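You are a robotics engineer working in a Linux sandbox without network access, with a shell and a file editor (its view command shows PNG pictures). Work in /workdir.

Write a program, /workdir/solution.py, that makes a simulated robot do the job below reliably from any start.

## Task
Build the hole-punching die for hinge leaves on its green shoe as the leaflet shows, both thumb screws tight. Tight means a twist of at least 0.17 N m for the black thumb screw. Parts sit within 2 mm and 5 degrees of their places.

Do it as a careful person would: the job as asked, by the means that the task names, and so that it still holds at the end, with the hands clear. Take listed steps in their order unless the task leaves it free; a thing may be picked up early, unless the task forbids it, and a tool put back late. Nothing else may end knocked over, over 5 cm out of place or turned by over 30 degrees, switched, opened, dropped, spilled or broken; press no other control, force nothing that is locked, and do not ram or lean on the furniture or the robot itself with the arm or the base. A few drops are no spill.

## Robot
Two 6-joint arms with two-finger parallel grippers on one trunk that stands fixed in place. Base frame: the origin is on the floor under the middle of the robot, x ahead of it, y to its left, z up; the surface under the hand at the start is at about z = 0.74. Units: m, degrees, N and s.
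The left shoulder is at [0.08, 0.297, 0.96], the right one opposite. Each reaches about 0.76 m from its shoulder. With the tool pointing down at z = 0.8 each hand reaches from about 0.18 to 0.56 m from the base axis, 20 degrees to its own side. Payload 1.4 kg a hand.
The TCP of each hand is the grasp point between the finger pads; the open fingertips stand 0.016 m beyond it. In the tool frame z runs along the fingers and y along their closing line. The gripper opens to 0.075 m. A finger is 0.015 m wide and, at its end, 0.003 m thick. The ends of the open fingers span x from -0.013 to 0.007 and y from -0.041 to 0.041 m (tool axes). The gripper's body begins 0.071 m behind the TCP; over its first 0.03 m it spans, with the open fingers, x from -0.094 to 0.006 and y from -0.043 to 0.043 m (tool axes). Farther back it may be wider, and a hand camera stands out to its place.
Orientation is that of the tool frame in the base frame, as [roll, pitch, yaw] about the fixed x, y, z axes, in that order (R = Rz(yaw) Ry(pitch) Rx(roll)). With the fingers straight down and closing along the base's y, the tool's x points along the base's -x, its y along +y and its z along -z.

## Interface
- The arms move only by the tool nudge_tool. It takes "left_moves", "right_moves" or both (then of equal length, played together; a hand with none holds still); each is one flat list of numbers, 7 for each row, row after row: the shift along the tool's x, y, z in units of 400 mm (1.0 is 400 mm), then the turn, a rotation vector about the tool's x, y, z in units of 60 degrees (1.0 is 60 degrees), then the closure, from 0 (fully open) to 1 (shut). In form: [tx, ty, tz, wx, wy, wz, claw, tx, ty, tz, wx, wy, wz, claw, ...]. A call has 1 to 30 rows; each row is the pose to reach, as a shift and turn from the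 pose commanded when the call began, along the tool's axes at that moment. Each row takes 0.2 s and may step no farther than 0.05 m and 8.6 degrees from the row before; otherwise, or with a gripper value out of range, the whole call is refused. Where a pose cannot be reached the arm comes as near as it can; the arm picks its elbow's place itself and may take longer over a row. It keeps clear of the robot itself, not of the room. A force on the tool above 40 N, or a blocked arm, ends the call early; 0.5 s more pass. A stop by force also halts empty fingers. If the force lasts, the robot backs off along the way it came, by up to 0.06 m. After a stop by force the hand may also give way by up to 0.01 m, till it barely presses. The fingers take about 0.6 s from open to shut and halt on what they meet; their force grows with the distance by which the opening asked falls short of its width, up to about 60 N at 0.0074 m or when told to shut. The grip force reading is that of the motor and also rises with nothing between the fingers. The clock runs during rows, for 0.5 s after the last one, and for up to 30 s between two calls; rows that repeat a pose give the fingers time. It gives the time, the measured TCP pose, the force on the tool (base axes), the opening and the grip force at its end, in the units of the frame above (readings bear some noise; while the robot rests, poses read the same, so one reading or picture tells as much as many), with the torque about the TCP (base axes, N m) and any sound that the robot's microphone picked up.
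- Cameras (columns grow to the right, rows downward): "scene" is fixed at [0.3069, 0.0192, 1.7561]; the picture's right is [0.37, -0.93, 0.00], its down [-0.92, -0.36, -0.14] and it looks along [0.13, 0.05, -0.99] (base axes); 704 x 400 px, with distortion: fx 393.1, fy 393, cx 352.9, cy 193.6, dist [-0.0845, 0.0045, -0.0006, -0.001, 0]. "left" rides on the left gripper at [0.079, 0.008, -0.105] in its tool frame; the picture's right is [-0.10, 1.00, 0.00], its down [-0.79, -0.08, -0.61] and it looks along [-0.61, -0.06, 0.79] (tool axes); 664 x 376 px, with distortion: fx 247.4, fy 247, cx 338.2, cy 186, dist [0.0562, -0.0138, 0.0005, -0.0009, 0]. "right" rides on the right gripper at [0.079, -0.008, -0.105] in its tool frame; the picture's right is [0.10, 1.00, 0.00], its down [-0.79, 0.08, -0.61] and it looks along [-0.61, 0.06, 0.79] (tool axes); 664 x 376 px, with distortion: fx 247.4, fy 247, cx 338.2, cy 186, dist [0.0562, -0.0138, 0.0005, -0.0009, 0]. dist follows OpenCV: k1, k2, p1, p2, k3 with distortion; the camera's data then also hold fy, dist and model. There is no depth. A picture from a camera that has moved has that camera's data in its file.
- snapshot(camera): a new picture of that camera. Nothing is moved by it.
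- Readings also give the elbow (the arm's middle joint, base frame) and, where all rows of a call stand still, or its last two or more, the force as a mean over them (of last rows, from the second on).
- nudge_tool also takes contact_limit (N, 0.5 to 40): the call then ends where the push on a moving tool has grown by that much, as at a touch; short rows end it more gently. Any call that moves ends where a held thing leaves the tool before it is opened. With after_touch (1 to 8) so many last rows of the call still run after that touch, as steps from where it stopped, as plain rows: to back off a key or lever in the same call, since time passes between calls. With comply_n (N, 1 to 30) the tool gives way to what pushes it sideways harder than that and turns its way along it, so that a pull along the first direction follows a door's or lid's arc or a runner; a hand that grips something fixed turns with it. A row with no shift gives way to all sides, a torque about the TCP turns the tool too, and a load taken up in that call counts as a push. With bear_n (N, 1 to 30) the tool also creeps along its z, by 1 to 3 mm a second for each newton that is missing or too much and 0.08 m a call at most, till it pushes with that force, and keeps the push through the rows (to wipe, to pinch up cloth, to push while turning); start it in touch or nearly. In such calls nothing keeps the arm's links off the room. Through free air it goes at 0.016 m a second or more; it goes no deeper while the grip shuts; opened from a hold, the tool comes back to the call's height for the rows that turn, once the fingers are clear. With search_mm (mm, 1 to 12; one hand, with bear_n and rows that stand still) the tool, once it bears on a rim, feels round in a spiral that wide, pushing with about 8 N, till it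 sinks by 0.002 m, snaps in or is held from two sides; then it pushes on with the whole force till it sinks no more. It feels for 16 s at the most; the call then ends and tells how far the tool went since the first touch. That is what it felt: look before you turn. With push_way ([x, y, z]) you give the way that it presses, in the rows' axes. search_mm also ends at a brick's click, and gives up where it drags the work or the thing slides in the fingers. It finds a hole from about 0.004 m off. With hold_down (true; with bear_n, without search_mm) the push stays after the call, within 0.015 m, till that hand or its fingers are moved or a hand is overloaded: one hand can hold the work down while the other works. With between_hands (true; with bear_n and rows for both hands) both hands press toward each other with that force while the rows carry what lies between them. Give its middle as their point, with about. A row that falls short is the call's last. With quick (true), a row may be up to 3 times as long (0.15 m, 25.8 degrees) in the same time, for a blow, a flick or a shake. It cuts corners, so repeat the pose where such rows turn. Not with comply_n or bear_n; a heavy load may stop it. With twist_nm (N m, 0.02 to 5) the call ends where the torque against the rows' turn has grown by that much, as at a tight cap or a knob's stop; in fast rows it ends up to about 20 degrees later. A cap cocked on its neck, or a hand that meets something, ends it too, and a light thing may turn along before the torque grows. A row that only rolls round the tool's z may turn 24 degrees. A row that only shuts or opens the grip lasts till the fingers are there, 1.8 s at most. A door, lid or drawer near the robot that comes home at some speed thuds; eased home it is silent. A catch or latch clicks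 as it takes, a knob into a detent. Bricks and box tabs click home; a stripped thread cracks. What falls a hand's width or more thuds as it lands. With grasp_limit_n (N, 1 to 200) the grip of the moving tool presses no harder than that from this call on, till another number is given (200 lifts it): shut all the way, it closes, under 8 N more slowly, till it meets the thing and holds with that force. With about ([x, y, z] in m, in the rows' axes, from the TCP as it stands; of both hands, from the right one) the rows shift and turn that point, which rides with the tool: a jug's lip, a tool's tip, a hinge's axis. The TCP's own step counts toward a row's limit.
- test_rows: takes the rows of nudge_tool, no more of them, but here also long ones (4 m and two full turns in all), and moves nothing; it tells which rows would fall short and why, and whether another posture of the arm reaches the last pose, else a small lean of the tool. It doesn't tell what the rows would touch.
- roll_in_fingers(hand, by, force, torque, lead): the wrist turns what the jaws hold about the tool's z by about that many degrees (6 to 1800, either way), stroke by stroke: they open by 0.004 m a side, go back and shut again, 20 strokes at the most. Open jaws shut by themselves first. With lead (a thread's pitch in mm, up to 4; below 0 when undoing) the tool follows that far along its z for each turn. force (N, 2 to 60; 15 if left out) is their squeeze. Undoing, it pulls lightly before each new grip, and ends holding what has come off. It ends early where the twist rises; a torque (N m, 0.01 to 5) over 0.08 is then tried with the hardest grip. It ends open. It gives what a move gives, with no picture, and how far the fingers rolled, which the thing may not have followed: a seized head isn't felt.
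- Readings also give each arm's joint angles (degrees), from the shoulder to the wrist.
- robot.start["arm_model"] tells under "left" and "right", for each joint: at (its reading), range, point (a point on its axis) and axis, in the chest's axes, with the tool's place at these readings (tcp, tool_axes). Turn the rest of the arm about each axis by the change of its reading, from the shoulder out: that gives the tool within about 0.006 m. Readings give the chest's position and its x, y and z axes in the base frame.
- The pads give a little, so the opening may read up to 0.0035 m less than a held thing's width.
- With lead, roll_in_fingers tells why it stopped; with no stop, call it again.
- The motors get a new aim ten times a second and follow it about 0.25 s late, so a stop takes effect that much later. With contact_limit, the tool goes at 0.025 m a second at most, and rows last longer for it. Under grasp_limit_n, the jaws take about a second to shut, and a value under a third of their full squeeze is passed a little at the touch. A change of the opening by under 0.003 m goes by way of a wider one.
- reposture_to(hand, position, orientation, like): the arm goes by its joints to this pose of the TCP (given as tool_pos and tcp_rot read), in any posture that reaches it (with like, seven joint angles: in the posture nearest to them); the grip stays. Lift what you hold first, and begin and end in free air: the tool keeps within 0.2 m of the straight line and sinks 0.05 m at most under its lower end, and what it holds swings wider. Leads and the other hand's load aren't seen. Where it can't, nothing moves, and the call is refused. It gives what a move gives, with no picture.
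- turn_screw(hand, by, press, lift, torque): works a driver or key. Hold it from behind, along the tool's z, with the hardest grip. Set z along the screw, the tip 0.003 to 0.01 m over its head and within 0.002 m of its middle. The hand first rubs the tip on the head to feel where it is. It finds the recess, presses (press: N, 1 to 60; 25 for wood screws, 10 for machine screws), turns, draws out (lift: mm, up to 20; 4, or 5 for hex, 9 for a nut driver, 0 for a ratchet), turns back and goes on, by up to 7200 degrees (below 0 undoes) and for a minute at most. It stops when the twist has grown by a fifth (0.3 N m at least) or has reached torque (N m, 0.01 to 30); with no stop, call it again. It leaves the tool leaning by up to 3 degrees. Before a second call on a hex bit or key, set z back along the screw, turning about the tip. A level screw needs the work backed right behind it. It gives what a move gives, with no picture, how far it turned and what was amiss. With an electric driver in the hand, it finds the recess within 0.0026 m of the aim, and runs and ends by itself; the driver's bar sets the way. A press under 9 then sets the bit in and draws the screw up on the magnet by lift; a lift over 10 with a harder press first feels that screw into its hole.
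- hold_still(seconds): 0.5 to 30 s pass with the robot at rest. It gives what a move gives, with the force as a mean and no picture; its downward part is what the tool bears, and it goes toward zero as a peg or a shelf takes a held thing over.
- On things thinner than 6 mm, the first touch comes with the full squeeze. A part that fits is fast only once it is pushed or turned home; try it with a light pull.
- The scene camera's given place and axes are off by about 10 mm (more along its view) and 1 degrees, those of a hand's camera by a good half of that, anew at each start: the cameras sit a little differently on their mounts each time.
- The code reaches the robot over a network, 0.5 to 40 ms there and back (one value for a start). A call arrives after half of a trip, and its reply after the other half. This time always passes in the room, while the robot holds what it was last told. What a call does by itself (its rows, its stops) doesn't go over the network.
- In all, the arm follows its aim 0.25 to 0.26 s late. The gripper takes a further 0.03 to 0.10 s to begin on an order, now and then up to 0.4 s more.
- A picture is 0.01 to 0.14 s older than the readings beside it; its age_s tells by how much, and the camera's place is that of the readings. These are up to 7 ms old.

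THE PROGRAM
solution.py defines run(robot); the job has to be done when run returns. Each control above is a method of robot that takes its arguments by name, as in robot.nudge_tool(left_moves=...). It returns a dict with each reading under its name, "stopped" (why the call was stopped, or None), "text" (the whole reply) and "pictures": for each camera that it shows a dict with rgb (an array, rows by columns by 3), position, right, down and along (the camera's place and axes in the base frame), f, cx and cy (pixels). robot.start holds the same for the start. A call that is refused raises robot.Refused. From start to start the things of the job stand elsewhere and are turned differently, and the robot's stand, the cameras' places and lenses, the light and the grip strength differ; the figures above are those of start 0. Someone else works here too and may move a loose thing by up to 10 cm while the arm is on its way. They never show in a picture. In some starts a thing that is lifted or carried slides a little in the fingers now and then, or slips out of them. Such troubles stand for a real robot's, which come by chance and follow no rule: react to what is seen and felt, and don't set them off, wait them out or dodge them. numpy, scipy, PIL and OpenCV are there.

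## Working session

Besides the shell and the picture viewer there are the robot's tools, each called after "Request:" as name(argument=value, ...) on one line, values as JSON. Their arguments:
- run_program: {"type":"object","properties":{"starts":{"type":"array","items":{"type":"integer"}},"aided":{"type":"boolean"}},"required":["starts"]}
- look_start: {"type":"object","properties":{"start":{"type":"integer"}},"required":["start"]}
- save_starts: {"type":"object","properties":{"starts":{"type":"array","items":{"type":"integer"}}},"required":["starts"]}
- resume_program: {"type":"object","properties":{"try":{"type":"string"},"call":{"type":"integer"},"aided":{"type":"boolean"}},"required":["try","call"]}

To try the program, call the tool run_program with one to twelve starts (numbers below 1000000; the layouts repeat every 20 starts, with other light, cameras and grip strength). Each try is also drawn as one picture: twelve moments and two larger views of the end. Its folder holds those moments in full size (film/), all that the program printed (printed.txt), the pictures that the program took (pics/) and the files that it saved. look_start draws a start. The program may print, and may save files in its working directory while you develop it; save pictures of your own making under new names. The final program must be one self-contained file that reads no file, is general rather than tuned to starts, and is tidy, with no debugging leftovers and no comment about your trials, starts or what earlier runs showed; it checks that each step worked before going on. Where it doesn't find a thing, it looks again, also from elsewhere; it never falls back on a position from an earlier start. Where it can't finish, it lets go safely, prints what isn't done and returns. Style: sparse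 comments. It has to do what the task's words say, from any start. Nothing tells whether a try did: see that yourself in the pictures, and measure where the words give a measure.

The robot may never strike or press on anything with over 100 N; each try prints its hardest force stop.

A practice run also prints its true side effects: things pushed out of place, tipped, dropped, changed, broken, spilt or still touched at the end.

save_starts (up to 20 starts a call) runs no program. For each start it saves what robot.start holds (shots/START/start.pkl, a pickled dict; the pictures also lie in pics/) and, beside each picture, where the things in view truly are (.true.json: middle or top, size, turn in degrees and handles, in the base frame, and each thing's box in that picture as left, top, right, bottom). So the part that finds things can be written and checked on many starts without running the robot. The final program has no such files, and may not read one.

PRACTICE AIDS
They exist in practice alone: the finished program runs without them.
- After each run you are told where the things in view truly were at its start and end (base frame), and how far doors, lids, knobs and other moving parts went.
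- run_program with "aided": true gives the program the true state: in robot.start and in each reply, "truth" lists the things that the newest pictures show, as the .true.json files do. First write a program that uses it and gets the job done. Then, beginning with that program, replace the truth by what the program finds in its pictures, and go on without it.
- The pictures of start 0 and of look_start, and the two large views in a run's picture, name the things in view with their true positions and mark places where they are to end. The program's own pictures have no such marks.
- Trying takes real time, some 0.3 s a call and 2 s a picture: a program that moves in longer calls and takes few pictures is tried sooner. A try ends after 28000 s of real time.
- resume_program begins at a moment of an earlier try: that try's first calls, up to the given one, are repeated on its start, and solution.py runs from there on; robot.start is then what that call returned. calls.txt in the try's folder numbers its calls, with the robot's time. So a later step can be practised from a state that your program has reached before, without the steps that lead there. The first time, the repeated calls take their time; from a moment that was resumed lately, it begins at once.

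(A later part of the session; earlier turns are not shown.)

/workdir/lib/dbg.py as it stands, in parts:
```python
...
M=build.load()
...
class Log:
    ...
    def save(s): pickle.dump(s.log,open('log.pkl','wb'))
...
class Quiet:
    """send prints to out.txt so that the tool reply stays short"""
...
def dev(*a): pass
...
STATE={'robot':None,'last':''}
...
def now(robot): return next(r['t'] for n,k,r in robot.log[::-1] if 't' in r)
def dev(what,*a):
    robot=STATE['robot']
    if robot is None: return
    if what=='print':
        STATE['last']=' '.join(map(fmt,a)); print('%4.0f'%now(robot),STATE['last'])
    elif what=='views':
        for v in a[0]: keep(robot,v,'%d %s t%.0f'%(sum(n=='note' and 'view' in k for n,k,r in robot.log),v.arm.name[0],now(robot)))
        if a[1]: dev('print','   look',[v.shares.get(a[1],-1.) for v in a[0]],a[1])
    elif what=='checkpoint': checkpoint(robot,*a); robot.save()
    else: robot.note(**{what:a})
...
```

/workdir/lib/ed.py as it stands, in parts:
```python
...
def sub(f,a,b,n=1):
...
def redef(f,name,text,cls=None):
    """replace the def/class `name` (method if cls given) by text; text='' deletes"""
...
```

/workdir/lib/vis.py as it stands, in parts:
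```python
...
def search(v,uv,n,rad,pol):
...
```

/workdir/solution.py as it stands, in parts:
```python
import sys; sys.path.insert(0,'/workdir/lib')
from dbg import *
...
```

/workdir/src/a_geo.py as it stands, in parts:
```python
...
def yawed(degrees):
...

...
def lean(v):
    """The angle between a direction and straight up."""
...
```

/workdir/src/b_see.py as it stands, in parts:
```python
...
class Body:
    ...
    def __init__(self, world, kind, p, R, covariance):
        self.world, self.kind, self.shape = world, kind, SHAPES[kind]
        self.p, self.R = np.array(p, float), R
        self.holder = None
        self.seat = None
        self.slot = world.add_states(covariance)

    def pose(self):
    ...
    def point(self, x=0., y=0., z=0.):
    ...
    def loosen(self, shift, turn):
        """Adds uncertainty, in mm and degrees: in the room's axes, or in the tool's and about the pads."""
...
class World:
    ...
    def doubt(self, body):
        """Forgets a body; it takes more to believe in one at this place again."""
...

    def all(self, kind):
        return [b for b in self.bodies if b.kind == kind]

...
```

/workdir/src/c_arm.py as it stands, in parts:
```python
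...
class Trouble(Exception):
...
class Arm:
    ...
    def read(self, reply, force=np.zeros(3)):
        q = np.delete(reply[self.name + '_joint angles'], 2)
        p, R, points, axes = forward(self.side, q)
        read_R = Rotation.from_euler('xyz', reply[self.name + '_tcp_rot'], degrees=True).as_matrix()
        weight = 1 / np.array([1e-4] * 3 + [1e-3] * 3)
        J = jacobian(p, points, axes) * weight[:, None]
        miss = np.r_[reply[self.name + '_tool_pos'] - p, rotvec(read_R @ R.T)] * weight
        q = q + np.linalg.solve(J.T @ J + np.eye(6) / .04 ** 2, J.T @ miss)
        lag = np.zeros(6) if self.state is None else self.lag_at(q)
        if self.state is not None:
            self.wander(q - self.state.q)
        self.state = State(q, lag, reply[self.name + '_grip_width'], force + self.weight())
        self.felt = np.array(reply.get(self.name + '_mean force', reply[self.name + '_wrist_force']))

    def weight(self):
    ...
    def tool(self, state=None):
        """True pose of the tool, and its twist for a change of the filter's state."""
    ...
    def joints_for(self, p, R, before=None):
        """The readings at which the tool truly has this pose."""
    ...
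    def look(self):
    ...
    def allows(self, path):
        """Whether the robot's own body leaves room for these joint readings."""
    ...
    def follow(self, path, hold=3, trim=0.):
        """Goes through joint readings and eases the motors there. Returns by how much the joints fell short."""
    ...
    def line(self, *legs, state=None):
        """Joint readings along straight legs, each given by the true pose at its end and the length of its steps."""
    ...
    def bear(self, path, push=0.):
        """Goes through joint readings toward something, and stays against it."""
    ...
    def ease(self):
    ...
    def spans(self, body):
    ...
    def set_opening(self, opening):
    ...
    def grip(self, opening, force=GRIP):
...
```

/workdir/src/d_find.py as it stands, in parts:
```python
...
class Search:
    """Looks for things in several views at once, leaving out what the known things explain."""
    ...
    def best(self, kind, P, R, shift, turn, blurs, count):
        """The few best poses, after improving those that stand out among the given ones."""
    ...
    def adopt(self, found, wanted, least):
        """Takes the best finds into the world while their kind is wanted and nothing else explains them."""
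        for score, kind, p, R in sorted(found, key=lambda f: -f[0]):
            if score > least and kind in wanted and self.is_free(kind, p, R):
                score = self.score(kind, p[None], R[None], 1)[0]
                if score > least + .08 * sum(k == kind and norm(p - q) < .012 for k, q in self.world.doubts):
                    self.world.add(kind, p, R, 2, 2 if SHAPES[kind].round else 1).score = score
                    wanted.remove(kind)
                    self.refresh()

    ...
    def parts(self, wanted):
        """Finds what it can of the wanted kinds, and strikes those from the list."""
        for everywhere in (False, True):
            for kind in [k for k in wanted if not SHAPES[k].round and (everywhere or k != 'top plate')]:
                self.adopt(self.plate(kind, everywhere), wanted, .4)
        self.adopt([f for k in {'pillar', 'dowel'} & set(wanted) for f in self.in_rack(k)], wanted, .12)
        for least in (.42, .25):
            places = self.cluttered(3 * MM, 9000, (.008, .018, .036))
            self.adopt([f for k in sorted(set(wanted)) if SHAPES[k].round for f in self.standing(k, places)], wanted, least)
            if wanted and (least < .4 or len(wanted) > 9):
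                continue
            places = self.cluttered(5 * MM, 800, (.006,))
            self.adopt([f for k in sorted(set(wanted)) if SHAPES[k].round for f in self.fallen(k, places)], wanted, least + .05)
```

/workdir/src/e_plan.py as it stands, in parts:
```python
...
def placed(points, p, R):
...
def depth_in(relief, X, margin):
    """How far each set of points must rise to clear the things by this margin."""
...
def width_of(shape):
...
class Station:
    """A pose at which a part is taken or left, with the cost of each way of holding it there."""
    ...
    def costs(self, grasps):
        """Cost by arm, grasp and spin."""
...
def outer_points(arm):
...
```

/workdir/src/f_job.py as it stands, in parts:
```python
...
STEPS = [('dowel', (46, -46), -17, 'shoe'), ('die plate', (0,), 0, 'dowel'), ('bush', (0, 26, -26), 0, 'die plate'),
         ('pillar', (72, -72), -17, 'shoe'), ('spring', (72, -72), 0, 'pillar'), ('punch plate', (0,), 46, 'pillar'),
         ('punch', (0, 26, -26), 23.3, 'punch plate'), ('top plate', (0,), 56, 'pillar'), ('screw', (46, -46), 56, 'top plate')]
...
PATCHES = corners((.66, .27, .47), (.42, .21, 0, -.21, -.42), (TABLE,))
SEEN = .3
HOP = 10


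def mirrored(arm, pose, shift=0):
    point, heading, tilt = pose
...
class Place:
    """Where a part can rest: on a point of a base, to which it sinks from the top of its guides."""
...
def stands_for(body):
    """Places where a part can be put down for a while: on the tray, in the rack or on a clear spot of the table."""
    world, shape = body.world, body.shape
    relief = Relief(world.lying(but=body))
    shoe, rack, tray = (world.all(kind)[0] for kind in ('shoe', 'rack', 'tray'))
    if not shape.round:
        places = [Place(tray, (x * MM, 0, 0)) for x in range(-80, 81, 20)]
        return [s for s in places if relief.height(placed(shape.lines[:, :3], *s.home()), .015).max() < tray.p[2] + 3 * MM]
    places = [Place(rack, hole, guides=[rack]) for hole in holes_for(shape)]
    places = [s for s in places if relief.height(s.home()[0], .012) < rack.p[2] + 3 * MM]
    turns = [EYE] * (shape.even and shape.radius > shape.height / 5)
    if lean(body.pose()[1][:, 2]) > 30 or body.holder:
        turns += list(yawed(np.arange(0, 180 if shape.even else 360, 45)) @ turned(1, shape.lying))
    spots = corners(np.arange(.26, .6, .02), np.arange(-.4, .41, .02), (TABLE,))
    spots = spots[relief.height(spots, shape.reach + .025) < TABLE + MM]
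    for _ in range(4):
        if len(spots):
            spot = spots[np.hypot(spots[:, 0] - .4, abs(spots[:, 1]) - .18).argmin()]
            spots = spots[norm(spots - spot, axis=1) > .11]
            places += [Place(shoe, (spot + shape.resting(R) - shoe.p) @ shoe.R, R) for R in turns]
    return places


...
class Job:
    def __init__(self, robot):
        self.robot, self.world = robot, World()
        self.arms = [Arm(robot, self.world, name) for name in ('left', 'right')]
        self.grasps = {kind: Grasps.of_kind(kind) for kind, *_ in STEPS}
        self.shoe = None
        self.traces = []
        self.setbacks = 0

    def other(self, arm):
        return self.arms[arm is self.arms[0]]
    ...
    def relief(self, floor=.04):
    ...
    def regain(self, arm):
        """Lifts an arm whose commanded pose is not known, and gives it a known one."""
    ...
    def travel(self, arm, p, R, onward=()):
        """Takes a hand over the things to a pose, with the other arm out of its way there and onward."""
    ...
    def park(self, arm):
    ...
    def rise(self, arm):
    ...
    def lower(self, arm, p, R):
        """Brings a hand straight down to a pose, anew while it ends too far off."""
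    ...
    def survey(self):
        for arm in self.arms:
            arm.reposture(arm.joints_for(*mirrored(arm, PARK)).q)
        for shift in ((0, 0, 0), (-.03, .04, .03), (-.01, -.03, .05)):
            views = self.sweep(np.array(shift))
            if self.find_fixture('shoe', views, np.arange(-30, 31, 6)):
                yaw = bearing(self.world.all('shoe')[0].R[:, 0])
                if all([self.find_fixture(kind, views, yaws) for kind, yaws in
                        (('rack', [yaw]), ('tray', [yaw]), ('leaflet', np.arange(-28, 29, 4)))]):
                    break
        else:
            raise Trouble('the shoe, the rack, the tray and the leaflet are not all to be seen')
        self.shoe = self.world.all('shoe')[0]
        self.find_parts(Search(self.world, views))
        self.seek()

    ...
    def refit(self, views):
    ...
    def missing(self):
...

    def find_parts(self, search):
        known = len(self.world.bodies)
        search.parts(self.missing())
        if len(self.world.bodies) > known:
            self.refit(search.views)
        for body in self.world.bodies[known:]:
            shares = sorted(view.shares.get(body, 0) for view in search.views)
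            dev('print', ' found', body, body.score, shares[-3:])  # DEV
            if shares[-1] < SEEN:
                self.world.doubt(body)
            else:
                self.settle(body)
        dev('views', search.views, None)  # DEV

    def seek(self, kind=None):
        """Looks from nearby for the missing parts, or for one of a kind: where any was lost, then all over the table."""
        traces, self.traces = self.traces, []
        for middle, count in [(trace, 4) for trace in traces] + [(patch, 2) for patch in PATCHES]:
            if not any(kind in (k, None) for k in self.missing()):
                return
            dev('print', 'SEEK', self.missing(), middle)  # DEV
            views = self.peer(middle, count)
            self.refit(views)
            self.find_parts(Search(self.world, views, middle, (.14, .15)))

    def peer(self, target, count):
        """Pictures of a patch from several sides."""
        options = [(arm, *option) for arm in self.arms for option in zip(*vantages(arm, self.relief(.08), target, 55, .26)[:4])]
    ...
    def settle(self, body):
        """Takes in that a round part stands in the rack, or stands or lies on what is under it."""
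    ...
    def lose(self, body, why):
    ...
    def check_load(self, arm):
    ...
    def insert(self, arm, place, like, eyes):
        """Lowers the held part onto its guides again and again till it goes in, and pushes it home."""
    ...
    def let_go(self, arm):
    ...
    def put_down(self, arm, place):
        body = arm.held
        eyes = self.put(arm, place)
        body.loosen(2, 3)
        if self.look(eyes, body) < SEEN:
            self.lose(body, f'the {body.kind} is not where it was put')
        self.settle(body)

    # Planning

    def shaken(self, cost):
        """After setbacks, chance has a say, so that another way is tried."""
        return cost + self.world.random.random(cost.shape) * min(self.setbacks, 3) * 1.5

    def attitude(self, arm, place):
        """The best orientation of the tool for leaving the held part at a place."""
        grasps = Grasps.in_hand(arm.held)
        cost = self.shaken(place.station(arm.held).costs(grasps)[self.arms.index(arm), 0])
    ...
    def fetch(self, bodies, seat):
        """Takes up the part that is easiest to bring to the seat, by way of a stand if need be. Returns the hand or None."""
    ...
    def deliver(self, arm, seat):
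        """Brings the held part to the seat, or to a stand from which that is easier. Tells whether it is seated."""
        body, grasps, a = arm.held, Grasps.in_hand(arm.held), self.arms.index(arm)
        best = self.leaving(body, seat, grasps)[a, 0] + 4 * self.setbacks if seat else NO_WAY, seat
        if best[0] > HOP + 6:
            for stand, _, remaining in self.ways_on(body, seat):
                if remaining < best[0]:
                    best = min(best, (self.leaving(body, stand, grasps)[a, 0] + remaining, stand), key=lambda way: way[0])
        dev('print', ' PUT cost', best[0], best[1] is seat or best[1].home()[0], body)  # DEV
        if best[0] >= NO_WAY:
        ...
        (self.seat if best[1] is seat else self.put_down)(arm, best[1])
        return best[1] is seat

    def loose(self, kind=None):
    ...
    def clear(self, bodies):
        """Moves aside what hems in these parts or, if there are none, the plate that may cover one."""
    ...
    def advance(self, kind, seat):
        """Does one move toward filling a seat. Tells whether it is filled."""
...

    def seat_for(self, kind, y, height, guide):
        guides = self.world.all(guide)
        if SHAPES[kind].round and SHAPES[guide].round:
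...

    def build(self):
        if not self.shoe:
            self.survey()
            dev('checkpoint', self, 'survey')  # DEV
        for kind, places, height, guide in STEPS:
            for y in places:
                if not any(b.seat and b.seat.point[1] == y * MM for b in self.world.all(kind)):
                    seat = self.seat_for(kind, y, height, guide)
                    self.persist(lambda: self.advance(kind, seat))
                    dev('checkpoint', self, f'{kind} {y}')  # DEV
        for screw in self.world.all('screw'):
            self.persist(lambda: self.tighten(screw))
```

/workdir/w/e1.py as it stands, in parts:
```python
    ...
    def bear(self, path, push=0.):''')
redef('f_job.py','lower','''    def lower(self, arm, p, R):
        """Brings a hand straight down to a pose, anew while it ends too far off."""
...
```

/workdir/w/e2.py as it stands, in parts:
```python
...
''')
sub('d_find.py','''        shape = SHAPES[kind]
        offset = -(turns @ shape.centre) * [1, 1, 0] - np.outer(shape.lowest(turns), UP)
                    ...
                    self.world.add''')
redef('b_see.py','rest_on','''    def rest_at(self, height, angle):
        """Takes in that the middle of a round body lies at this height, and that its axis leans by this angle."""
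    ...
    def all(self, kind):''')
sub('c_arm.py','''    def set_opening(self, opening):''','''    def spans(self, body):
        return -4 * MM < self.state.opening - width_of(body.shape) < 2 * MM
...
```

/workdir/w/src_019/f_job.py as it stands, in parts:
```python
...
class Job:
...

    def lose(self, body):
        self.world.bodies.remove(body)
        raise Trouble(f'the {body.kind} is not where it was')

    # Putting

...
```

Request:
run_program(starts=[5,4])

```text
start 5: the program ran to its end; ended at 1659 s after 796 calls; force stops 0; side effects: none; picture: runs/022_start5/film.png
truly, at the start (base frame, m): guide pillar middle [0.435, 0.28, 0.794], turned -90.0 degrees; dowel middle [0.435, 0.17, 0.766], turned -90.0 degrees; red die spring middle [0.499, 0.148, 0.763], turned 155.0 degrees; guide pillar middle [0.435, 0.22, 0.794], turned -90.0 degrees; dowel middle [0.435, 0.125, 0.766], turned -90.0 degrees; red die spring middle [0.209, 0.048, 0.763], turned 14.0 degrees; black die plate middle [0.354, -0.352, 0.763], turned -81.0 degrees; gold die bush middle [0.241, -0.124, 0.749], turned 70.0 degrees; hole punch middle [0.496, 0.208, 0.76], turned 21.0 degrees; gold die bush middle [0.244, -0.034, 0.749], turned -177.0 degrees; hole punch middle [0.297, 0.157, 0.76], turned 59.0 degrees; gold die bush middle [0.453, 0.093, 0.749], turned -48.0 degrees; hole punch middle [0.21, 0.105, 0.76], turned 62.0 degrees; silver punch plate middle [0.448, -0.337, 0.763], turned -87.0 degrees; blue top plate middle [0.292, -0.156, 0.747], turned -81.0 degrees; black thumb screw middle [0.624, 0.248, 0.759], turned 84.0 degrees
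truly, at the end (base frame, m): guide pillar middle [0.404, -0.147, 0.791], turned -147.0 degrees; red die spring middle [0.404, -0.147, 0.785], turned -57.0 degrees; black die plate middle [0.404, -0.075, 0.767], turned 90.0 degrees; silver punch plate middle [0.405, -0.075, 0.813], turned 89.0 degrees; blue top plate middle [0.404, -0.075, 0.825], turned -91.0 degrees; black thumb screw middle [0.404, -0.121, 0.832], turned 12.0 degrees; black thumb screw middle [0.406, -0.029, 0.832], turned -98.0 degrees; leaflet middle [0.687, -0.032, 0.873], turned -73.0 degrees; door leaf middle [0.6, 0.65, 0.798], turned 90.0 degrees

start 4: the program ran to its end; ended at 314 s after 172 calls; force stops 0; side effects: die bush is still touched; picture: runs/022_start4/film.png
truly, at the start (base frame, m): guide pillar middle [0.585, 0.28, 0.794], turned -90.0 degrees; dowel middle [0.585, 0.17, 0.766], turned -90.0 degrees; red die spring middle [0.372, 0.045, 0.763], turned -43.0 degrees; guide pillar middle [0.585, 0.22, 0.794], turned -90.0 degrees; dowel middle [0.585, 0.125, 0.766], turned -90.0 degrees; red die spring middle [0.33, -0.185, 0.763], turned -7.0 degrees; black die plate middle [0.47, -0.345, 0.763], turned -90.0 degrees; gold die bush middle [0.435, -0.037, 0.749], turned -37.0 degrees; hole punch middle [0.652, 0.049, 0.76], turned 71.0 degrees; gold die bush middle [0.706, -0.126, 0.749], turned -147.0 degrees; hole punch middle [0.413, 0.227, 0.76], turned 99.0 degrees; gold die bush middle [0.646, -0.152, 0.749], turned 46.0 degrees; hole punch middle [0.491, -0.093, 0.76], turned 46.0 degrees; silver punch plate middle [0.537, -0.349, 0.763], turned -90.0 degrees; blue top plate middle [0.429, -0.153, 0.747], turned 97.0 degrees;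 black thumb screw middle [0.41, 0.304, 0.759], turned 178.0 degrees
truly, at the end (base frame, m): guide pillar middle [0.585, 0.28, 0.794], turned -90.0 degrees; dowel middle [0.555, -0.121, 0.763], turned -124.0 degrees; red die spring middle [0.372, 0.045, 0.763], turned -43.0 degrees; guide pillar middle [0.585, 0.22, 0.794], turned -90.0 degrees; dowel middle [0.555, -0.029, 0.763], turned -100.0 degrees; red die spring middle [0.33, -0.185, 0.763], turned -7.0 degrees; black die plate middle [0.554, -0.076, 0.767], turned -90.0 degrees; gold die bush middle [0.555, -0.076, 0.771], turned -45.0 degrees; hole punch middle [0.652, 0.049, 0.76], turned 71.0 degrees; gold die bush middle [0.706, -0.126, 0.749], turned -147.0 degrees; gold die bush middle [0.645, -0.152, 0.75], turned 46.0 degrees; hole punch middle [0.491, -0.093, 0.76], turned 46.0 degrees; silver punch plate middle [0.537, -0.349, 0.763], turned -90.0 degrees; blue top plate middle [0.429, -0.153, 0.747], turned 97.0 degrees; black thumb screw middle [0.46, 0.05, 0.759], turned 157.0 degrees; leaflet middle [0.85, -0.003, 0.873], turned -93.0 degrees
```

```bash
cd /workdir; cat > w/s.sh <<'EOF'
#!/bin/bash
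# short summary of a run
for r in "$@"; do echo "== $r"; awk '/landed/{n++} /lower/{m++} /TAKE/{c=c" "$(NF-3)} /SEEK/{s++} /TROUBLE|Error|^END|NOT DONE/{printf "\n  !%s\n", substr($0,1,150)} /checkpoint/{gsub(/:/,"",$0); printf "%s%s[L%d G%d%s%s] ", $2, ($3=="plate"?"P":""), n, m, c, (s?" S"s:""); n=0; m=0; c=""; s=0}' /workdir/runs/$r/out.txt | grep -v '^$'; done
EOF
chmod +x w/s.sh; w/s.sh 022_start5 022_start4; grep -A400 'checkpoint screw -46' runs/022_start5/out.txt | grep -v look | awk '/^    z/{print "  z", $NF; next}{printf "%s", $0}' | sed 's/dq .* pos/pos/; s/\[\] \[\]//; s/  */ /g' | cut -c1-200
```

```text
== 022_start5
survey[L0 G0 S15] dowel[L1 G2 0.94] dowel[L2 G1 2.32] dieP[L1 G1 2.96] bush[L1 G1 2.73] bush[L1 G1 2.95] bush[L2 G3 6.61] pillar[L2 G2 0.53] pillar[L3 G1 2.56] spring[L1 G2 1.05] spring[L1 G1 2.33] punchP[L1 G1 3.15] punch[L2 G1 4.87] punch[L1 G2 5.95] punch[L2 G1 6.26] topP[L1 G1 1.58] screw[L1 G2 2.08] screw[L2 G4 3.82 S2] 
  !END t=1659 cpu=160
== 022_start4
survey[L0 G0 S4] dowel[L3 G2 3.28] dowel[L2 G1 6.00] dieP[L2 G1 5.89] bush[L2 G1 4.92] 
  !TypeError: can't multiply sequence by non-int of type 'numpy.bool'
  !END t=314 cpu=53
[checkpoint screw -46: call 584 t=1073.3 cpu=144]12 2.187527128071234 1 [-0.001 0. 0.042] 0.0 349 2.067996567786962 1 [-0.005 0. 0.044] 0.0 356 1.9407748337440376 1 [-0.002 0. 0.042] 7.500000000000012
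1 t 1114.5 grip 10 0.0239 12.3 short [-0.51 0.04 0.46] pos [-1.4 -0.2 -0.9] F [4.06 2.88 2.42] M [0.1, 0.04, 0.05] z 55.7]
2 t 1131.0 grip 10 0.0236 13.0 short [-0.53 -0.11 0.48] pos [-1.5 -0.3 -0.7] F [4.36 3. 2.34] M [0.09, 0.01, 0.05] z 55.4]
3 t 1147.5 grip 10 0.0243 12.5 short [-0.48 0.01 0.65] pos [-1.9 -0.3 -1. ] F [3.99 3.36 2.28] M [0.01, -0.02, 0.06] z 54.8]
4 t 1164.0 grip 10 0.0245 5.5 short [-0.52 -0.27 0.51] pos [-0.4 -0.6 -0.4] F [3.59 3.18 2.74] M [0.04, -0.02, 0.08] z 54.5]
5 t 1180.8 grip 10 0.024 13.7 short [-0.5 -0.1 0.69] pos [-1.4 -0.3 -1.6] F [4.26 2.96 2.17] M [0.07, 0.03, 0.05] z ]
6 t 1197.9 grip 10 0.0245 10.8 short [-0.4 -0.14 0.4 ] pos [-1. -0.5 -1.4] F [3.43 3.44 1.82] M [0.05, -0.04, 0.03] z 53.6]
7 t 1214.8 grip 10 0.0242 8.7 short [-0.42 -0.29 0.59] pos [-0.1 -0.6 -0.2] F [4.21 2.81 2.56] M [0.07, -0.03, 0.04] z 53.2]
8 t 1231.4 grip 10 0.0242 10.4 short [-0.37 -0.3 0.37] pos [-0.5 -0.5 -0.8] F [4.26 3.21 1.77] M [0.05, 0.03, 0.05] z 52.7]
9 t 1248.4 grip 10 0.0243 13.4 short [-0.37 -0.12 0.5 ] pos [-0.6 -0.3 -0.1] F [3.21 2.61 2.18] M [0.11, -0.04, 0.03] z 52.3]
10 t 1265.0 grip 10 0.0239 10.7 short [-0.41 -0.41 0.5 ] pos [-0.2 -0.5 -0.7] F [3.56 2.57 2.21] M [0.1, -0.03, 0.03] z 51.8]
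11 t 1281.6 grip 10 0.0245 11.6 short [-0.34 -0.28 0.42] pos [-1. -0.2 -0.4] F [3.69 2.81 2.3 ] M [0.18, -0.01, 0.03] z 51.4]
12 t 1298.1 grip 10 0.0243 7.5 short [-0.37 0.35 1.48] pos [-3.9 0.6 -1. ] F [3.11 3.41 1.9 ] M [0.01, 0.0, 0.15] z 51.5]
13 t 1314.9 grip 10 0.0241 10.0 short [-0.28 -0.22 1.1 ] pos [-0.1 -0.1 -1.2] F [3.58 2.86 2.18] M [0.01, -0.03, 0.17] z 51.6]
14 t 1331.4 grip 15 0.024 13.4 short [-0.42 -0.03 1.61] pos [-2.8 0.8 -1.3] F [3.43 3.11 2.21] M [0.01, -0.01, 0.16] z 51.6]
15 t 1348.0 grip 20 0.0241 17.7 short [ 0.14 -0.53 1.11] pos [ 1.5 -0.1 -0.6] F [5.05 2.85 2.03] M [-0.05, 0.01, 0.21] z 51.7]
16 t 1364.1 grip 30 0.0236 28.7 short [-0.39 -1.52 2.51] pos [ 3.5 -1. 0.9] F [4.91 2.92 2.97] M [-0.01, -0.02, 0.46] z 51.4]
17 t 1380.1 grip 45 0.0238 43.5 short [-0.42 -0.92 3.45] pos [-0.9 0.2 0.9] F [4.42 3.53 3.09] M [-0.14, 0.02, 0.53] z 51.3]
18 t 1395.9 grip 60 0.0234 50.9 short [-0.55 -2.06 3.66] pos [ 4.2 -1.2 1. ] F [4.66 2.86 2.66] M [-0.08, -0.04, 0.52] z 51.2]
12 2.1892441973465524 1 [-0.001 0. 0.042] 0.0 339 2.002256956313623 1 [-0.001 0. 0.042] 0.0 346 1.8883421433437189 1 [-0.001 0. 0.042] 0.0 04 1.8313527607424933 1 [-0.001 0. 0.042] 0.0 11412 lower [-0
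1 t 1436.6 grip 20 0.0238 18.5 short [-0.41 -0.35 -0.29] pos [ 0.3 -0.9 0.7] F [3.68 1.42 3.15] M [0.11, 0.07, 0.04] z 55.7]
2 t 1453.0 grip 20 0.024 18.7 short [-0.15 -0.21 -0.31] pos [-0.2 -1. 0.4] F [4.18 2.02 2.22] M [-0.01, 0.12, 0.06] z 55.1]
3 t 1469.3 grip 20 0.0236 18.3 short [-0.36 -0.17 -0.02] pos [ 0.1 -0.8 0. ] F [3.47 1.83 2.67] M [-0.01, 0.14, 0.06] z 54.7]
4 t 1485.7 grip 20 0.0239 17.9 short [-0.29 -0.29 -0.1 ] pos [ 0.6 -1.1 0.1] F [3.89 1.88 2.59] M [-0.03, 0.11, 0.06] z 54.4]
5 t 1502.0 grip 20 0.0241 18.1 short [-0.29 -0.12 0.14] pos [-0.2 -0.8 0.6] F [3.74 1.92 2.87] M [-0.05, 0.12, 0.05] z 53.9]
6 t 1518.4 grip 20 0.0239 18.6 short [-0.34 0. -0.13] pos [-0.1 -0.6 0.5] F [3.46 2.01 2.95] M [0.0, 0.1, 0.0] z 53.6]
7 t 1534.7 grip 20 0.0241 19.3 short [-0.35 0.01 0.18] pos [-0.1 -0.5 0.4] F [3.53 1.71 2.21] M [0.19, -0.05, 0.03] z 53.2]
8 t 1551.0 grip 20 0.0239 19.4 short [-0.23 -0.25 -0.29] pos [-0.2 -0.7 0.1] F [3.99 1.97 2.52] M [-0.03, 0.15, 0.06] z 52.8]
9 t 1567.3 grip 20 0.024 18.0 short [-0.4 -0.31 0.2 ] pos [ 0.1 -0.7 1.4] F [3.3 1.93 3.06] M [-0.03, 0.12, 0.06] z 52.2]
10 t 1583.5 grip 20 0.0238 18.3 short [-0.46 -0.27 -0.14] pos [ 0.4 -1. 0.1] F [3.64 1.45 2.68] M [0.11, 0.05, 0.04] z 51.9]
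11 t 1599.7 grip 20 0.0239 18.6 short [-0.46 -0.27 -0.04] pos [-0.3 -0.5 0.5] F [3.57 2.03 2.81] M [-0.01, 0.13, 0.03] z 51.5]
12 t 1616.0 grip 20 0.0239 17.5 short [-0.54 -0.57 1.59] pos [ 0.5 -1.1 -0.8] F [3.83 2.06 2.49] M [0.04, -0.02, 0.26] z 51.3]
13 t 1632.2 grip 20 0.0241 18.0 short [-0.5 -0.71 1.53] pos [ 0.9 -1.3 -0.8] F [3.91 1.96 1.74] M [0.02, -0.01, 0.32] z 51.3]
14 t 1648.5 grip 20 0.024 18.4 short [-0.54 -0.61 1.57] pos [ 0.9 -1.3 -0.7] F [3.72 1.61 2.08] M [0.03, 0.01, 0.3] z 51.3]
END t=1659 cpu=160
```

```bash
cd /workdir; grep -E 'found|SEEK|^ *[0-9]+ (shoe|rack|tray|leaflet)' runs/022_start5/out.txt | cut -c1-110; echo;  grep -E 'found|SEEK|^ *[0-9]+ (shoe|rack|tray|leaflet)' runs/022_start4/out.txt | cut -c1-110; tail -32 runs/022_start4/out.txt | grep -v '^  [ F]' | cut -c1-140
```

```text
  43 shoe [0.54 0.54]
  43 shoe []
  43 shoe []
  43 rack [0.49 0.49]
  43 tray [0.49 0.49]
  43 leaflet [0.88 0.88]
  43  found die plate [ 0.357 -0.354  0.757] lean 0.4 0.57 [0.81 0.83 0.84]
  43  found punch plate [ 0.451 -0.34   0.757] lean 0.2 0.56 [0.82 0.82 0.95]
  43  found top plate [ 0.295 -0.158  0.741] lean 0.2 0.79 [0.89 0.90 0.95]
  43  found pillar [0.439 0.28  0.749] lean 0.2 0.37 [0.48 0.54 0.60]
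  43  found pillar [0.439 0.22  0.749] lean 0.3 0.36 [0.61 0.65 0.71]
  43  found dowel [0.439 0.168 0.747] lean 2.7 0.32 [0.70 0.77 0.83]
  43  found dowel [0.439 0.123 0.748] lean 2.3 0.27 [0.66 0.77 0.85]
  43  found spring [0.502 0.147 0.741] lean 0.8 0.74 [0.79 0.79 0.85]
  43  found spring [0.211 0.046 0.741] lean 1.9 0.70 [0.57 0.58 0.89]
  43  found bush [ 0.243 -0.127  0.741] lean 0.8 0.60 [0.86 0.90 0.93]
  43  found bush [ 0.246 -0.037  0.741] lean 0.5 0.58 [0.72 0.85 0.88]
  43  found bush [0.458 0.092 0.739] lean 2.0 0.47 [0.87 0.88 0.88]
  43  found punch [0.212 0.103 0.741] lean 0.5 0.44 [0.69 0.73 0.74]
  43  found punch [0.3   0.156 0.741] lean 0.8 0.44 [0.66 0.66 0.71]
  43  found punch [0.501 0.208 0.74 ] lean 2.0 0.38 [0.63 0.66 0.69]
  43  found screw [0.289 0.046 0.741] lean 0.3 0.28 [0.59 0.61 0.82]
  43 SEEK [screw] [ 0.660  0.420  0.740]
  76 SEEK [screw] [ 0.660  0.210  0.740]
  87 SEEK [screw] [ 0.660  0.000  0.740]
 105 SEEK [screw] [ 0.660 -0.210  0.740]
 114 SEEK [screw] [ 0.660 -0.420  0.740]
 123  found screw [ 0.588 -0.47   0.74 ] lean 4.5 0.26 [0.06 0.25]
 123 SEEK [screw] [ 0.270  0.420  0.740]
 134 SEEK [screw] [ 0.270  0.210  0.740]
 154 SEEK [screw] [ 0.270  0.000  0.740]
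 185 SEEK [screw] [ 0.270 -0.210  0.740]
 204 SEEK [screw] [ 0.270 -0.420  0.740]
 222 SEEK [screw] [ 0.470  0.420  0.740]
 234 SEEK [screw] [ 0.470  0.210  0.740]
 250 SEEK [screw] [ 0.470  0.000  0.740]
 269 SEEK [screw] [ 0.470 -0.210  0.740]
 283  found screw [ 0.364 -0.194  0.752] lean 8.5 0.34 [0 0.30]
 283 SEEK [screw] [ 0.470 -0.420  0.740]
 996 SEEK [screw] [ 0.660  0.420  0.740]
1007 SEEK [screw] [ 0.660  0.210  0.740]
1019  found screw [0.629 0.248 0.74 ] lean 0.6 0.31 [0.51 0.61]

  43 shoe [0.54 0.54]
  43 shoe []
  43 shoe []
  43 rack [0.51 0.51]
  43 tray [0.44 0.21]
  43 leaflet [0.76 0.76]
  43  found die plate [ 0.463 -0.362  0.758] lean 0.3 0.61 [0.82 0.83 0.83]
  43  found punch plate [ 0.53  -0.369  0.757] lean 0.1 0.50 [0.77 0.79 0.79]
  43  found top plate [ 0.43  -0.169  0.741] lean 1.9 0.82 [0.89 0.89 0.91]
  43  found pillar [0.603 0.261 0.749] lean 1.6 0.43 [0.62 0.67 0.78]
  43  found pillar [0.601 0.2   0.749] lean 1.5 0.41 [0.60 0.61 0.67]
  43  found dowel [0.601 0.148 0.747] lean 2.7 0.19 [0.57 0.62 0.80]
  43  found dowel [0.599 0.104 0.751] lean 2.1 0.19 [0.51 0.61 0.69]
  43  found spring [0.38  0.033 0.74 ] lean 2.1 0.77 [0.72 0.72 0.90]
  43  found spring [ 0.329 -0.197  0.742] lean 0.4 0.75 [0.84 0.88 0.97]
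  43  found bush [ 0.44  -0.053  0.741] lean 0.5 0.61 [0.86 0.88 0.89]
  43  found screw [0.429 0.291 0.742] lean 0.9 0.42 [0.71 0.71 0.76]
  43  found screw [0.472 0.029 0.741] lean 8.5 0.41 [0.77 0.77 0.79]
  43  found punch [0.429 0.213 0.741] lean 0.7 0.40 [0.62 0.69 0.70]
  43  found bush [ 0.708 -0.152  0.739] lean 3.5 0.35 [0 0 0]
  43  found punch [ 0.495 -0.112  0.74 ] lean 1.1 0.30 [0.64 0.66 0.67]
  43  found punch [0.662 0.025 0.739] lean 1.4 0.30 [0 0.65 0.67]
  43  found bush [ 0.645 -0.177  0.74 ] lean 1.6 0.26 [0 0 0.90]
  43 SEEK [bush] [ 0.660  0.420  0.740]
  77 SEEK [bush] [ 0.660  0.210  0.740]
  86 SEEK [bush] [ 0.660  0.000  0.740]
 104  found bush [ 0.707 -0.15   0.741] lean 4.8 0.36 [0 0]
 104 SEEK [bush] [ 0.660 -0.210  0.740]
 113  found bush [ 0.709 -0.153  0.738] lean 1.2 0.64 [0.85 0.86]
 305 TAKE bush [ 0.647 -0.177  0.739] lean 0.5 arm 1 cost 5.53 1.25 tilt 30.44
 308    look [0.78] bush [ 0.647 -0.177  0.739] lean 0.4
 312    lower [-0.9  0.1  0.1]
 312    look [0.77] bush [ 0.647 -0.177  0.739] lean 0.4
 314    grip 12.50
Traceback (most recent call last):
TypeError: can't multiply sequence by non-int of type 'numpy.bool'
END t=314 cpu=53
```

```bash
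cd /workdir; cat > w/e3.py <<'EOF'
import sys; sys.path.insert(0,'/workdir/lib')
from ed import *
sub('f_job.py',"    turns = [EYE] * (shape.even and shape.radius > shape.height / 5)\n","    turns = [EYE] if shape.even and shape.radius > shape.height / 5 else []\n")
sub('f_job.py',"SEEN = .3\nHOP = 10\n","SEEN = .3\nHOP = 10\nSCREW_HOME = 51 * MM\nTIGHT = .28\n")
sub('c_arm.py',"""        self.felt = np.array(reply.get(self.name + '_mean force', reply[self.name + '_wrist_force']))
""","""        self.twist = reply[self.name + '_torque'][2]
        self.felt = np.array(reply.get(self.name + '_mean force', reply[self.name + '_wrist_force']))  # DEV
""")
sub('b_see.py',"        self.seat = None\n","        self.seat = None\n        self.tight = False\n")
redef('f_job.py','find_parts','''    def find_parts(self, search):
        """Adds the missing parts that a search finds. A faint find is left for a closer look."""
        known = len(self.world.bodies)
        search.parts(self.missing())
        if len(self.world.bodies) > known:
            self.refit(search.views)
        for body in self.world.bodies[known:]:
            share = max(view.shares.get(body, 0) for view in search.views)
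            dev('print', ' found', body, body.score, sorted(view.shares.get(body, 0) for view in search.views)[-3:])  # DEV
            if share > .48:
                self.settle(body)
            elif (share > SEEN or len(search.views) > 4) and not self.world.doubted(body.kind, body.p):
                self.lose(body)
            else:
                self.world.doubt(body)
        dev('views', search.views, None)  # DEV
''','Job')
redef('f_job.py','seek','''    def seek(self, kind=None):
        """Looks from nearby for the missing parts, or for one of a kind: where any was lost, then all over the table."""
        patches = list(PATCHES)
        for _ in range(2 * len(PATCHES)):
            if not any(kind in (k, None) for k in self.missing()) or not (self.traces or patches):
                break
            middle, count = (self.traces.pop(0), 4) if self.traces else (patches.pop(0), 2)
            dev('print', 'SEEK', self.missing(), middle)  # DEV
            views = self.peer(middle, count)
            self.refit(views)
            self.find_parts(Search(self.world, views, middle, (.14, .15)))
        self.traces.clear()
''','Job')
redef('f_job.py','lose','''    def lose(self, body):
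        self.traces.append(body.point(*body.shape.centre) * [1, 1, 0] + (TABLE + .01) * UP)
        self.world.doubt(body)
        return Trouble(f'the {body.kind} is not where it should be')
''','Job')
import re
f='/workdir/src/f_job.py'; s=open(f).read(); s=re.sub(r"self\.lose\(body, f'[^']*'\)","raise self.lose(body)",s); open(f,'w').write(s)
sub('b_see.py','''    def all(self, kind):''','''    def doubted(self, kind, p):
        return sum(k == kind and norm(p - q) < .012 for k, q in self.doubts)

    def all(self, kind):''')
sub('d_find.py',"least + .08 * sum(k == kind and norm(p - q) < .012 for k, q in self.world.doubts)","least + .06 * self.world.doubted(kind, p)")
sub('d_find.py',"for least in (.42, .25):","for least in (.42, .2):")
sub('f_job.py','''    # Planning
''','''    # Tightening

    def swing_about(self, screw):
        """The hand, its grasp of a screw, and the spins through which it can turn it clockwise."""
        grasps, home = self.grasps['screw'], self.shoe.point(*screw.seat.point[:2], SCREW_HOME)
        cost = self.shaken(Station(self.world, screw, home, EYE, .02, True).costs(grasps)) + grasps.cost[:, None]
        options = []
        for span in (12, 9, 6, 3):
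            worst = np.max([np.roll(cost, -k, 2) for k in range(span + 1)], 0)
            options += [(worst.flat[k] + 60 / span, span, *np.unravel_index(k, worst.shape)) for k in np.argsort(worst, None)[:5]]
        for cost, span, a, i, j in sorted(options):
            arm, spins = self.arms[a], np.linspace(j + span, j, 2 * span + 1) * 10
            grasp = [(turn @ grasps.p[i], turn @ grasps.R[i]) for turn in yawed(spins)]
            self.regain(arm)
            if cost < NO_WAY and arm.allows([arm.joints_for(home + p, R).q for p, R in grasp[::span]]):
                dev('print', 'SWING', a, cost, span, lean(-grasps.R[i][:, 2]))  # DEV
                return arm, grasp
        raise Trouble('the hands find no way to turn the screw')

    def tighten(self, screw):
        """Turns a screw stroke by stroke till the fingers slip on it at a twist that is high enough."""
        arm, grasp = self.swing_about(screw)
        poses = lambda: [(screw.p + p, R, .05) for p, R in grasp]
        opening, (p, R, _) = width_of(screw.shape) + 14 * MM, poses()[0]
        arm.set_opening(opening)
        self.travel(arm, p + .02 * UP, R, arm.line(*poses())[::4])
        self.sight_screw(arm, screw)
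        self.lower(arm, *poses()[0][:2])
        arm.bear(arm.line(*poses()[1:]))
        idle, twists = arm.twist, []
        for _ in range(480 // len(grasp)):
            arm.follow(arm.line(*poses()[::-1]), 2)
            self.sight_screw(arm, screw)
            arm.grip(0, min(32 + 10 * sum(t > .4 * TIGHT for t in twists[:-1]), 60))
            if not arm.spans(screw):
                arm.grip(opening)
                raise Trouble('the fingers missed the screw')
            arm.bear(arm.line(*poses()[1:]), 3)
            twists.append(arm.twist - idle)
            dev('print', '   stroke', (screw.p - self.shoe.p) @ self.shoe.R / MM, twists[-1], arm.felt)  # DEV
            arm.ease()
            arm.grip(opening)
            if len(twists) > 1 and min(twists[-2:]) > TIGHT:
                break
        self.rise(arm)
        self.sight_screw(arm, screw)
        screw.tight = min(twists[-2:]) > TIGHT and screw.p[2] - self.shoe.p[2] < SCREW_HOME + 2 * MM
        if not screw.tight:
            raise Trouble('the screw does not come tight')

    def sight_screw(self, arm, screw):
        screw.loosen([.2, .2, .6], .2)
        if self.look([arm], screw) < SEEN:
            raise self.lose(screw)

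    # Planning
''')
redef('f_job.py','persist','',"Job")
redef('f_job.py','seat_for','''    def open_seats(self):
        """The kinds, heights, guides and places of the parts that are not yet in, in the leaflet's order."""
        filled = {(b.kind, round(b.seat.point[1] / MM)) for b in self.world.bodies if b.seat}
        return [(kind, y, height, guide) for kind, places, height, guide in STEPS for y in places if (kind, y) not in filled]

    def undone(self):
        slack = [f'tightening the screw at {b.seat.point[1] / MM:.0f} mm' for b in self.world.all('screw') if b.seat and not b.tight]
        return [f'the {kind} at {y} mm' for kind, y, *_ in self.open_seats()] + slack
''','Job')
redef('f_job.py','advance','''    def advance(self):
        """Does the next move of the job."""
        if not self.open_seats():
            return self.tighten(next(b for b in self.world.all('screw') if not b.tight))
        kind, y, height, guide = self.open_seats()[0]
        guides = [g for g in self.world.all(guide) if not (SHAPES[kind].round and g.shape.round) or g.seat.point[1] == y * MM]
        seat = Place(self.shoe, np.array([0, y, height]) * MM, guides=guides)
        for arm in self.arms:
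            if arm.held:
                self.check_load(arm)
                self.regain(arm)
                return self.deliver(arm, seat if arm.held.kind == kind else None)
        if self.traces or not self.loose(kind):
            self.seek(kind)
        bodies = self.loose(kind)
        in_the_way = [b for b in bodies if b.point(*b.shape.centre)[2] > SHOE_TOP and (abs(b.p - self.shoe.p)[:2] < [.04, .098]).all()]
        if not bodies or not self.fetch(in_the_way or bodies, seat):
            self.clear(in_the_way or bodies)
''','Job')
redef('f_job.py','build','''    def build(self):
        if not self.shoe:  # DEV
            self.survey()  # DEDENT
            dev('checkpoint', self, 'survey')  # DEV
        least, moves = len(self.undone()), 0
        while self.undone():
            try:
                self.advance()
            except (Trouble, self.robot.Refused) as trouble:
                dev('print', 'TROUBLE', trouble)  # DEV
                self.setbacks += 1
                if self.setbacks > 9:
                    raise Trouble(str(trouble))
            moves += 1
            if len(self.undone()) + len(self.open_seats()) < least or moves == 1 and not self.setbacks:
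                pass
''','Job')
redef('f_job.py','build','''    def build(self):
        self.survey()
        dev('checkpoint', self, 'survey')  # DEV
        while self.undone():
            before, self.setbacks = self.undone(), 0
            for _ in range(24):
                try:
                    self.advance()
                except (Trouble, self.robot.Refused) as trouble:
                    dev('print', 'TROUBLE', trouble)  # DEV
                    self.setbacks += 1
                    self.patience -= 1
                    if self.setbacks > 9 or not self.patience:
                        raise Trouble(str(trouble))
                if self.undone() != before:
                    dev('checkpoint', self, before[0][4:].replace('tening the ', ''))  # DEV
                    break
            else:
                raise Trouble('moving it about does not help')

    def retire(self):
        """Puts down what is still held, and takes the hands away."""
        for arm in self.arms:
            for step in (lambda: arm.held and self.deliver(arm, None), lambda: arm.held and self.drop_off(arm), lambda: self.park(arm)):
                try:
                    step()
                except (Trouble, self.robot.Refused) as trouble:
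                    print(f'The {arm.name} hand: {trouble}.')

    def drop_off(self, arm):
        """Lowers the held part onto whatever lies under it."""
        self.regain(arm)
        p, R, _ = arm.tool()
        arm.bear(arm.line((p + depth_in(self.relief(0), placed(outer_points(arm), p, R), 0) * UP, R, .01)))
        self.let_go(arm)


def run(robot):
    job = Job(robot)
    try:
        job.build()
        print('The die is built and both screws are tight.')
    except (Trouble, robot.Refused) as trouble:
        print(f'Stopped: {trouble}. Not done: {", ".join(job.undone())}.')
    job.retire()
''','Job')
sub('f_job.py',"        self.setbacks = 0\n\n    def other","        self.setbacks, self.patience = 0, 40\n\n    def other")
sub('f_job.py',''' or to a stand from which that is easier. Tells whether it is seated."""''',''' or to a stand from which that is easier."""''')
sub('f_job.py',"        return best[1] is seat\n","")
EOF
python w/e3.py; cat >> lib/dbg.py <<'EOF'
def dev_run(robot):
    robot=Log(robot); STATE['robot']=robot; t0=time.time()
    with Quiet():
        try: M.run(robot)
        except Exception: traceback.print_exc(file=sys.stdout)
        print('END t=%.0f cpu=%.0f real=%.0f'%(now(robot),time.process_time(),time.time()-t0))
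    robot.save()
def checkpoint(robot,obj,label=''):
    n=sum(x[0] not in('note','start') for x in robot.log)
    pickle.dump((n,obj),open(f'ck_{n}.pkl','wb')); print(f'[checkpoint {label}: call {n} t={now(robot)} cpu={time.process_time():.0f}]')
EOF
sed -i 's/checkpoint(robot,\*a); robot.save()/checkpoint(robot,*a)/' lib/dbg.py
cat > w/dev_solution.py <<'EOF'
import sys; sys.path.insert(0,'/workdir/lib')
from dbg import *
def run(robot): dev_run(robot)
EOF
cp w/dev_solution.py solution.py; python -c "import solution"; sed -i 's/TROUBLE|Error|^END|NOT DONE/TROUBLE|Error|^END|Stopped|hand:/' w/s.sh; df -h . | tail -1; du -sh runs; free -m | head -2
```

```text
/dev/vda        252G  3.2G   79G   4% /
1.7G	runs
               total        used        free      shared  buff/cache   available
Mem:            3984         335        3475          13         395        3649
```

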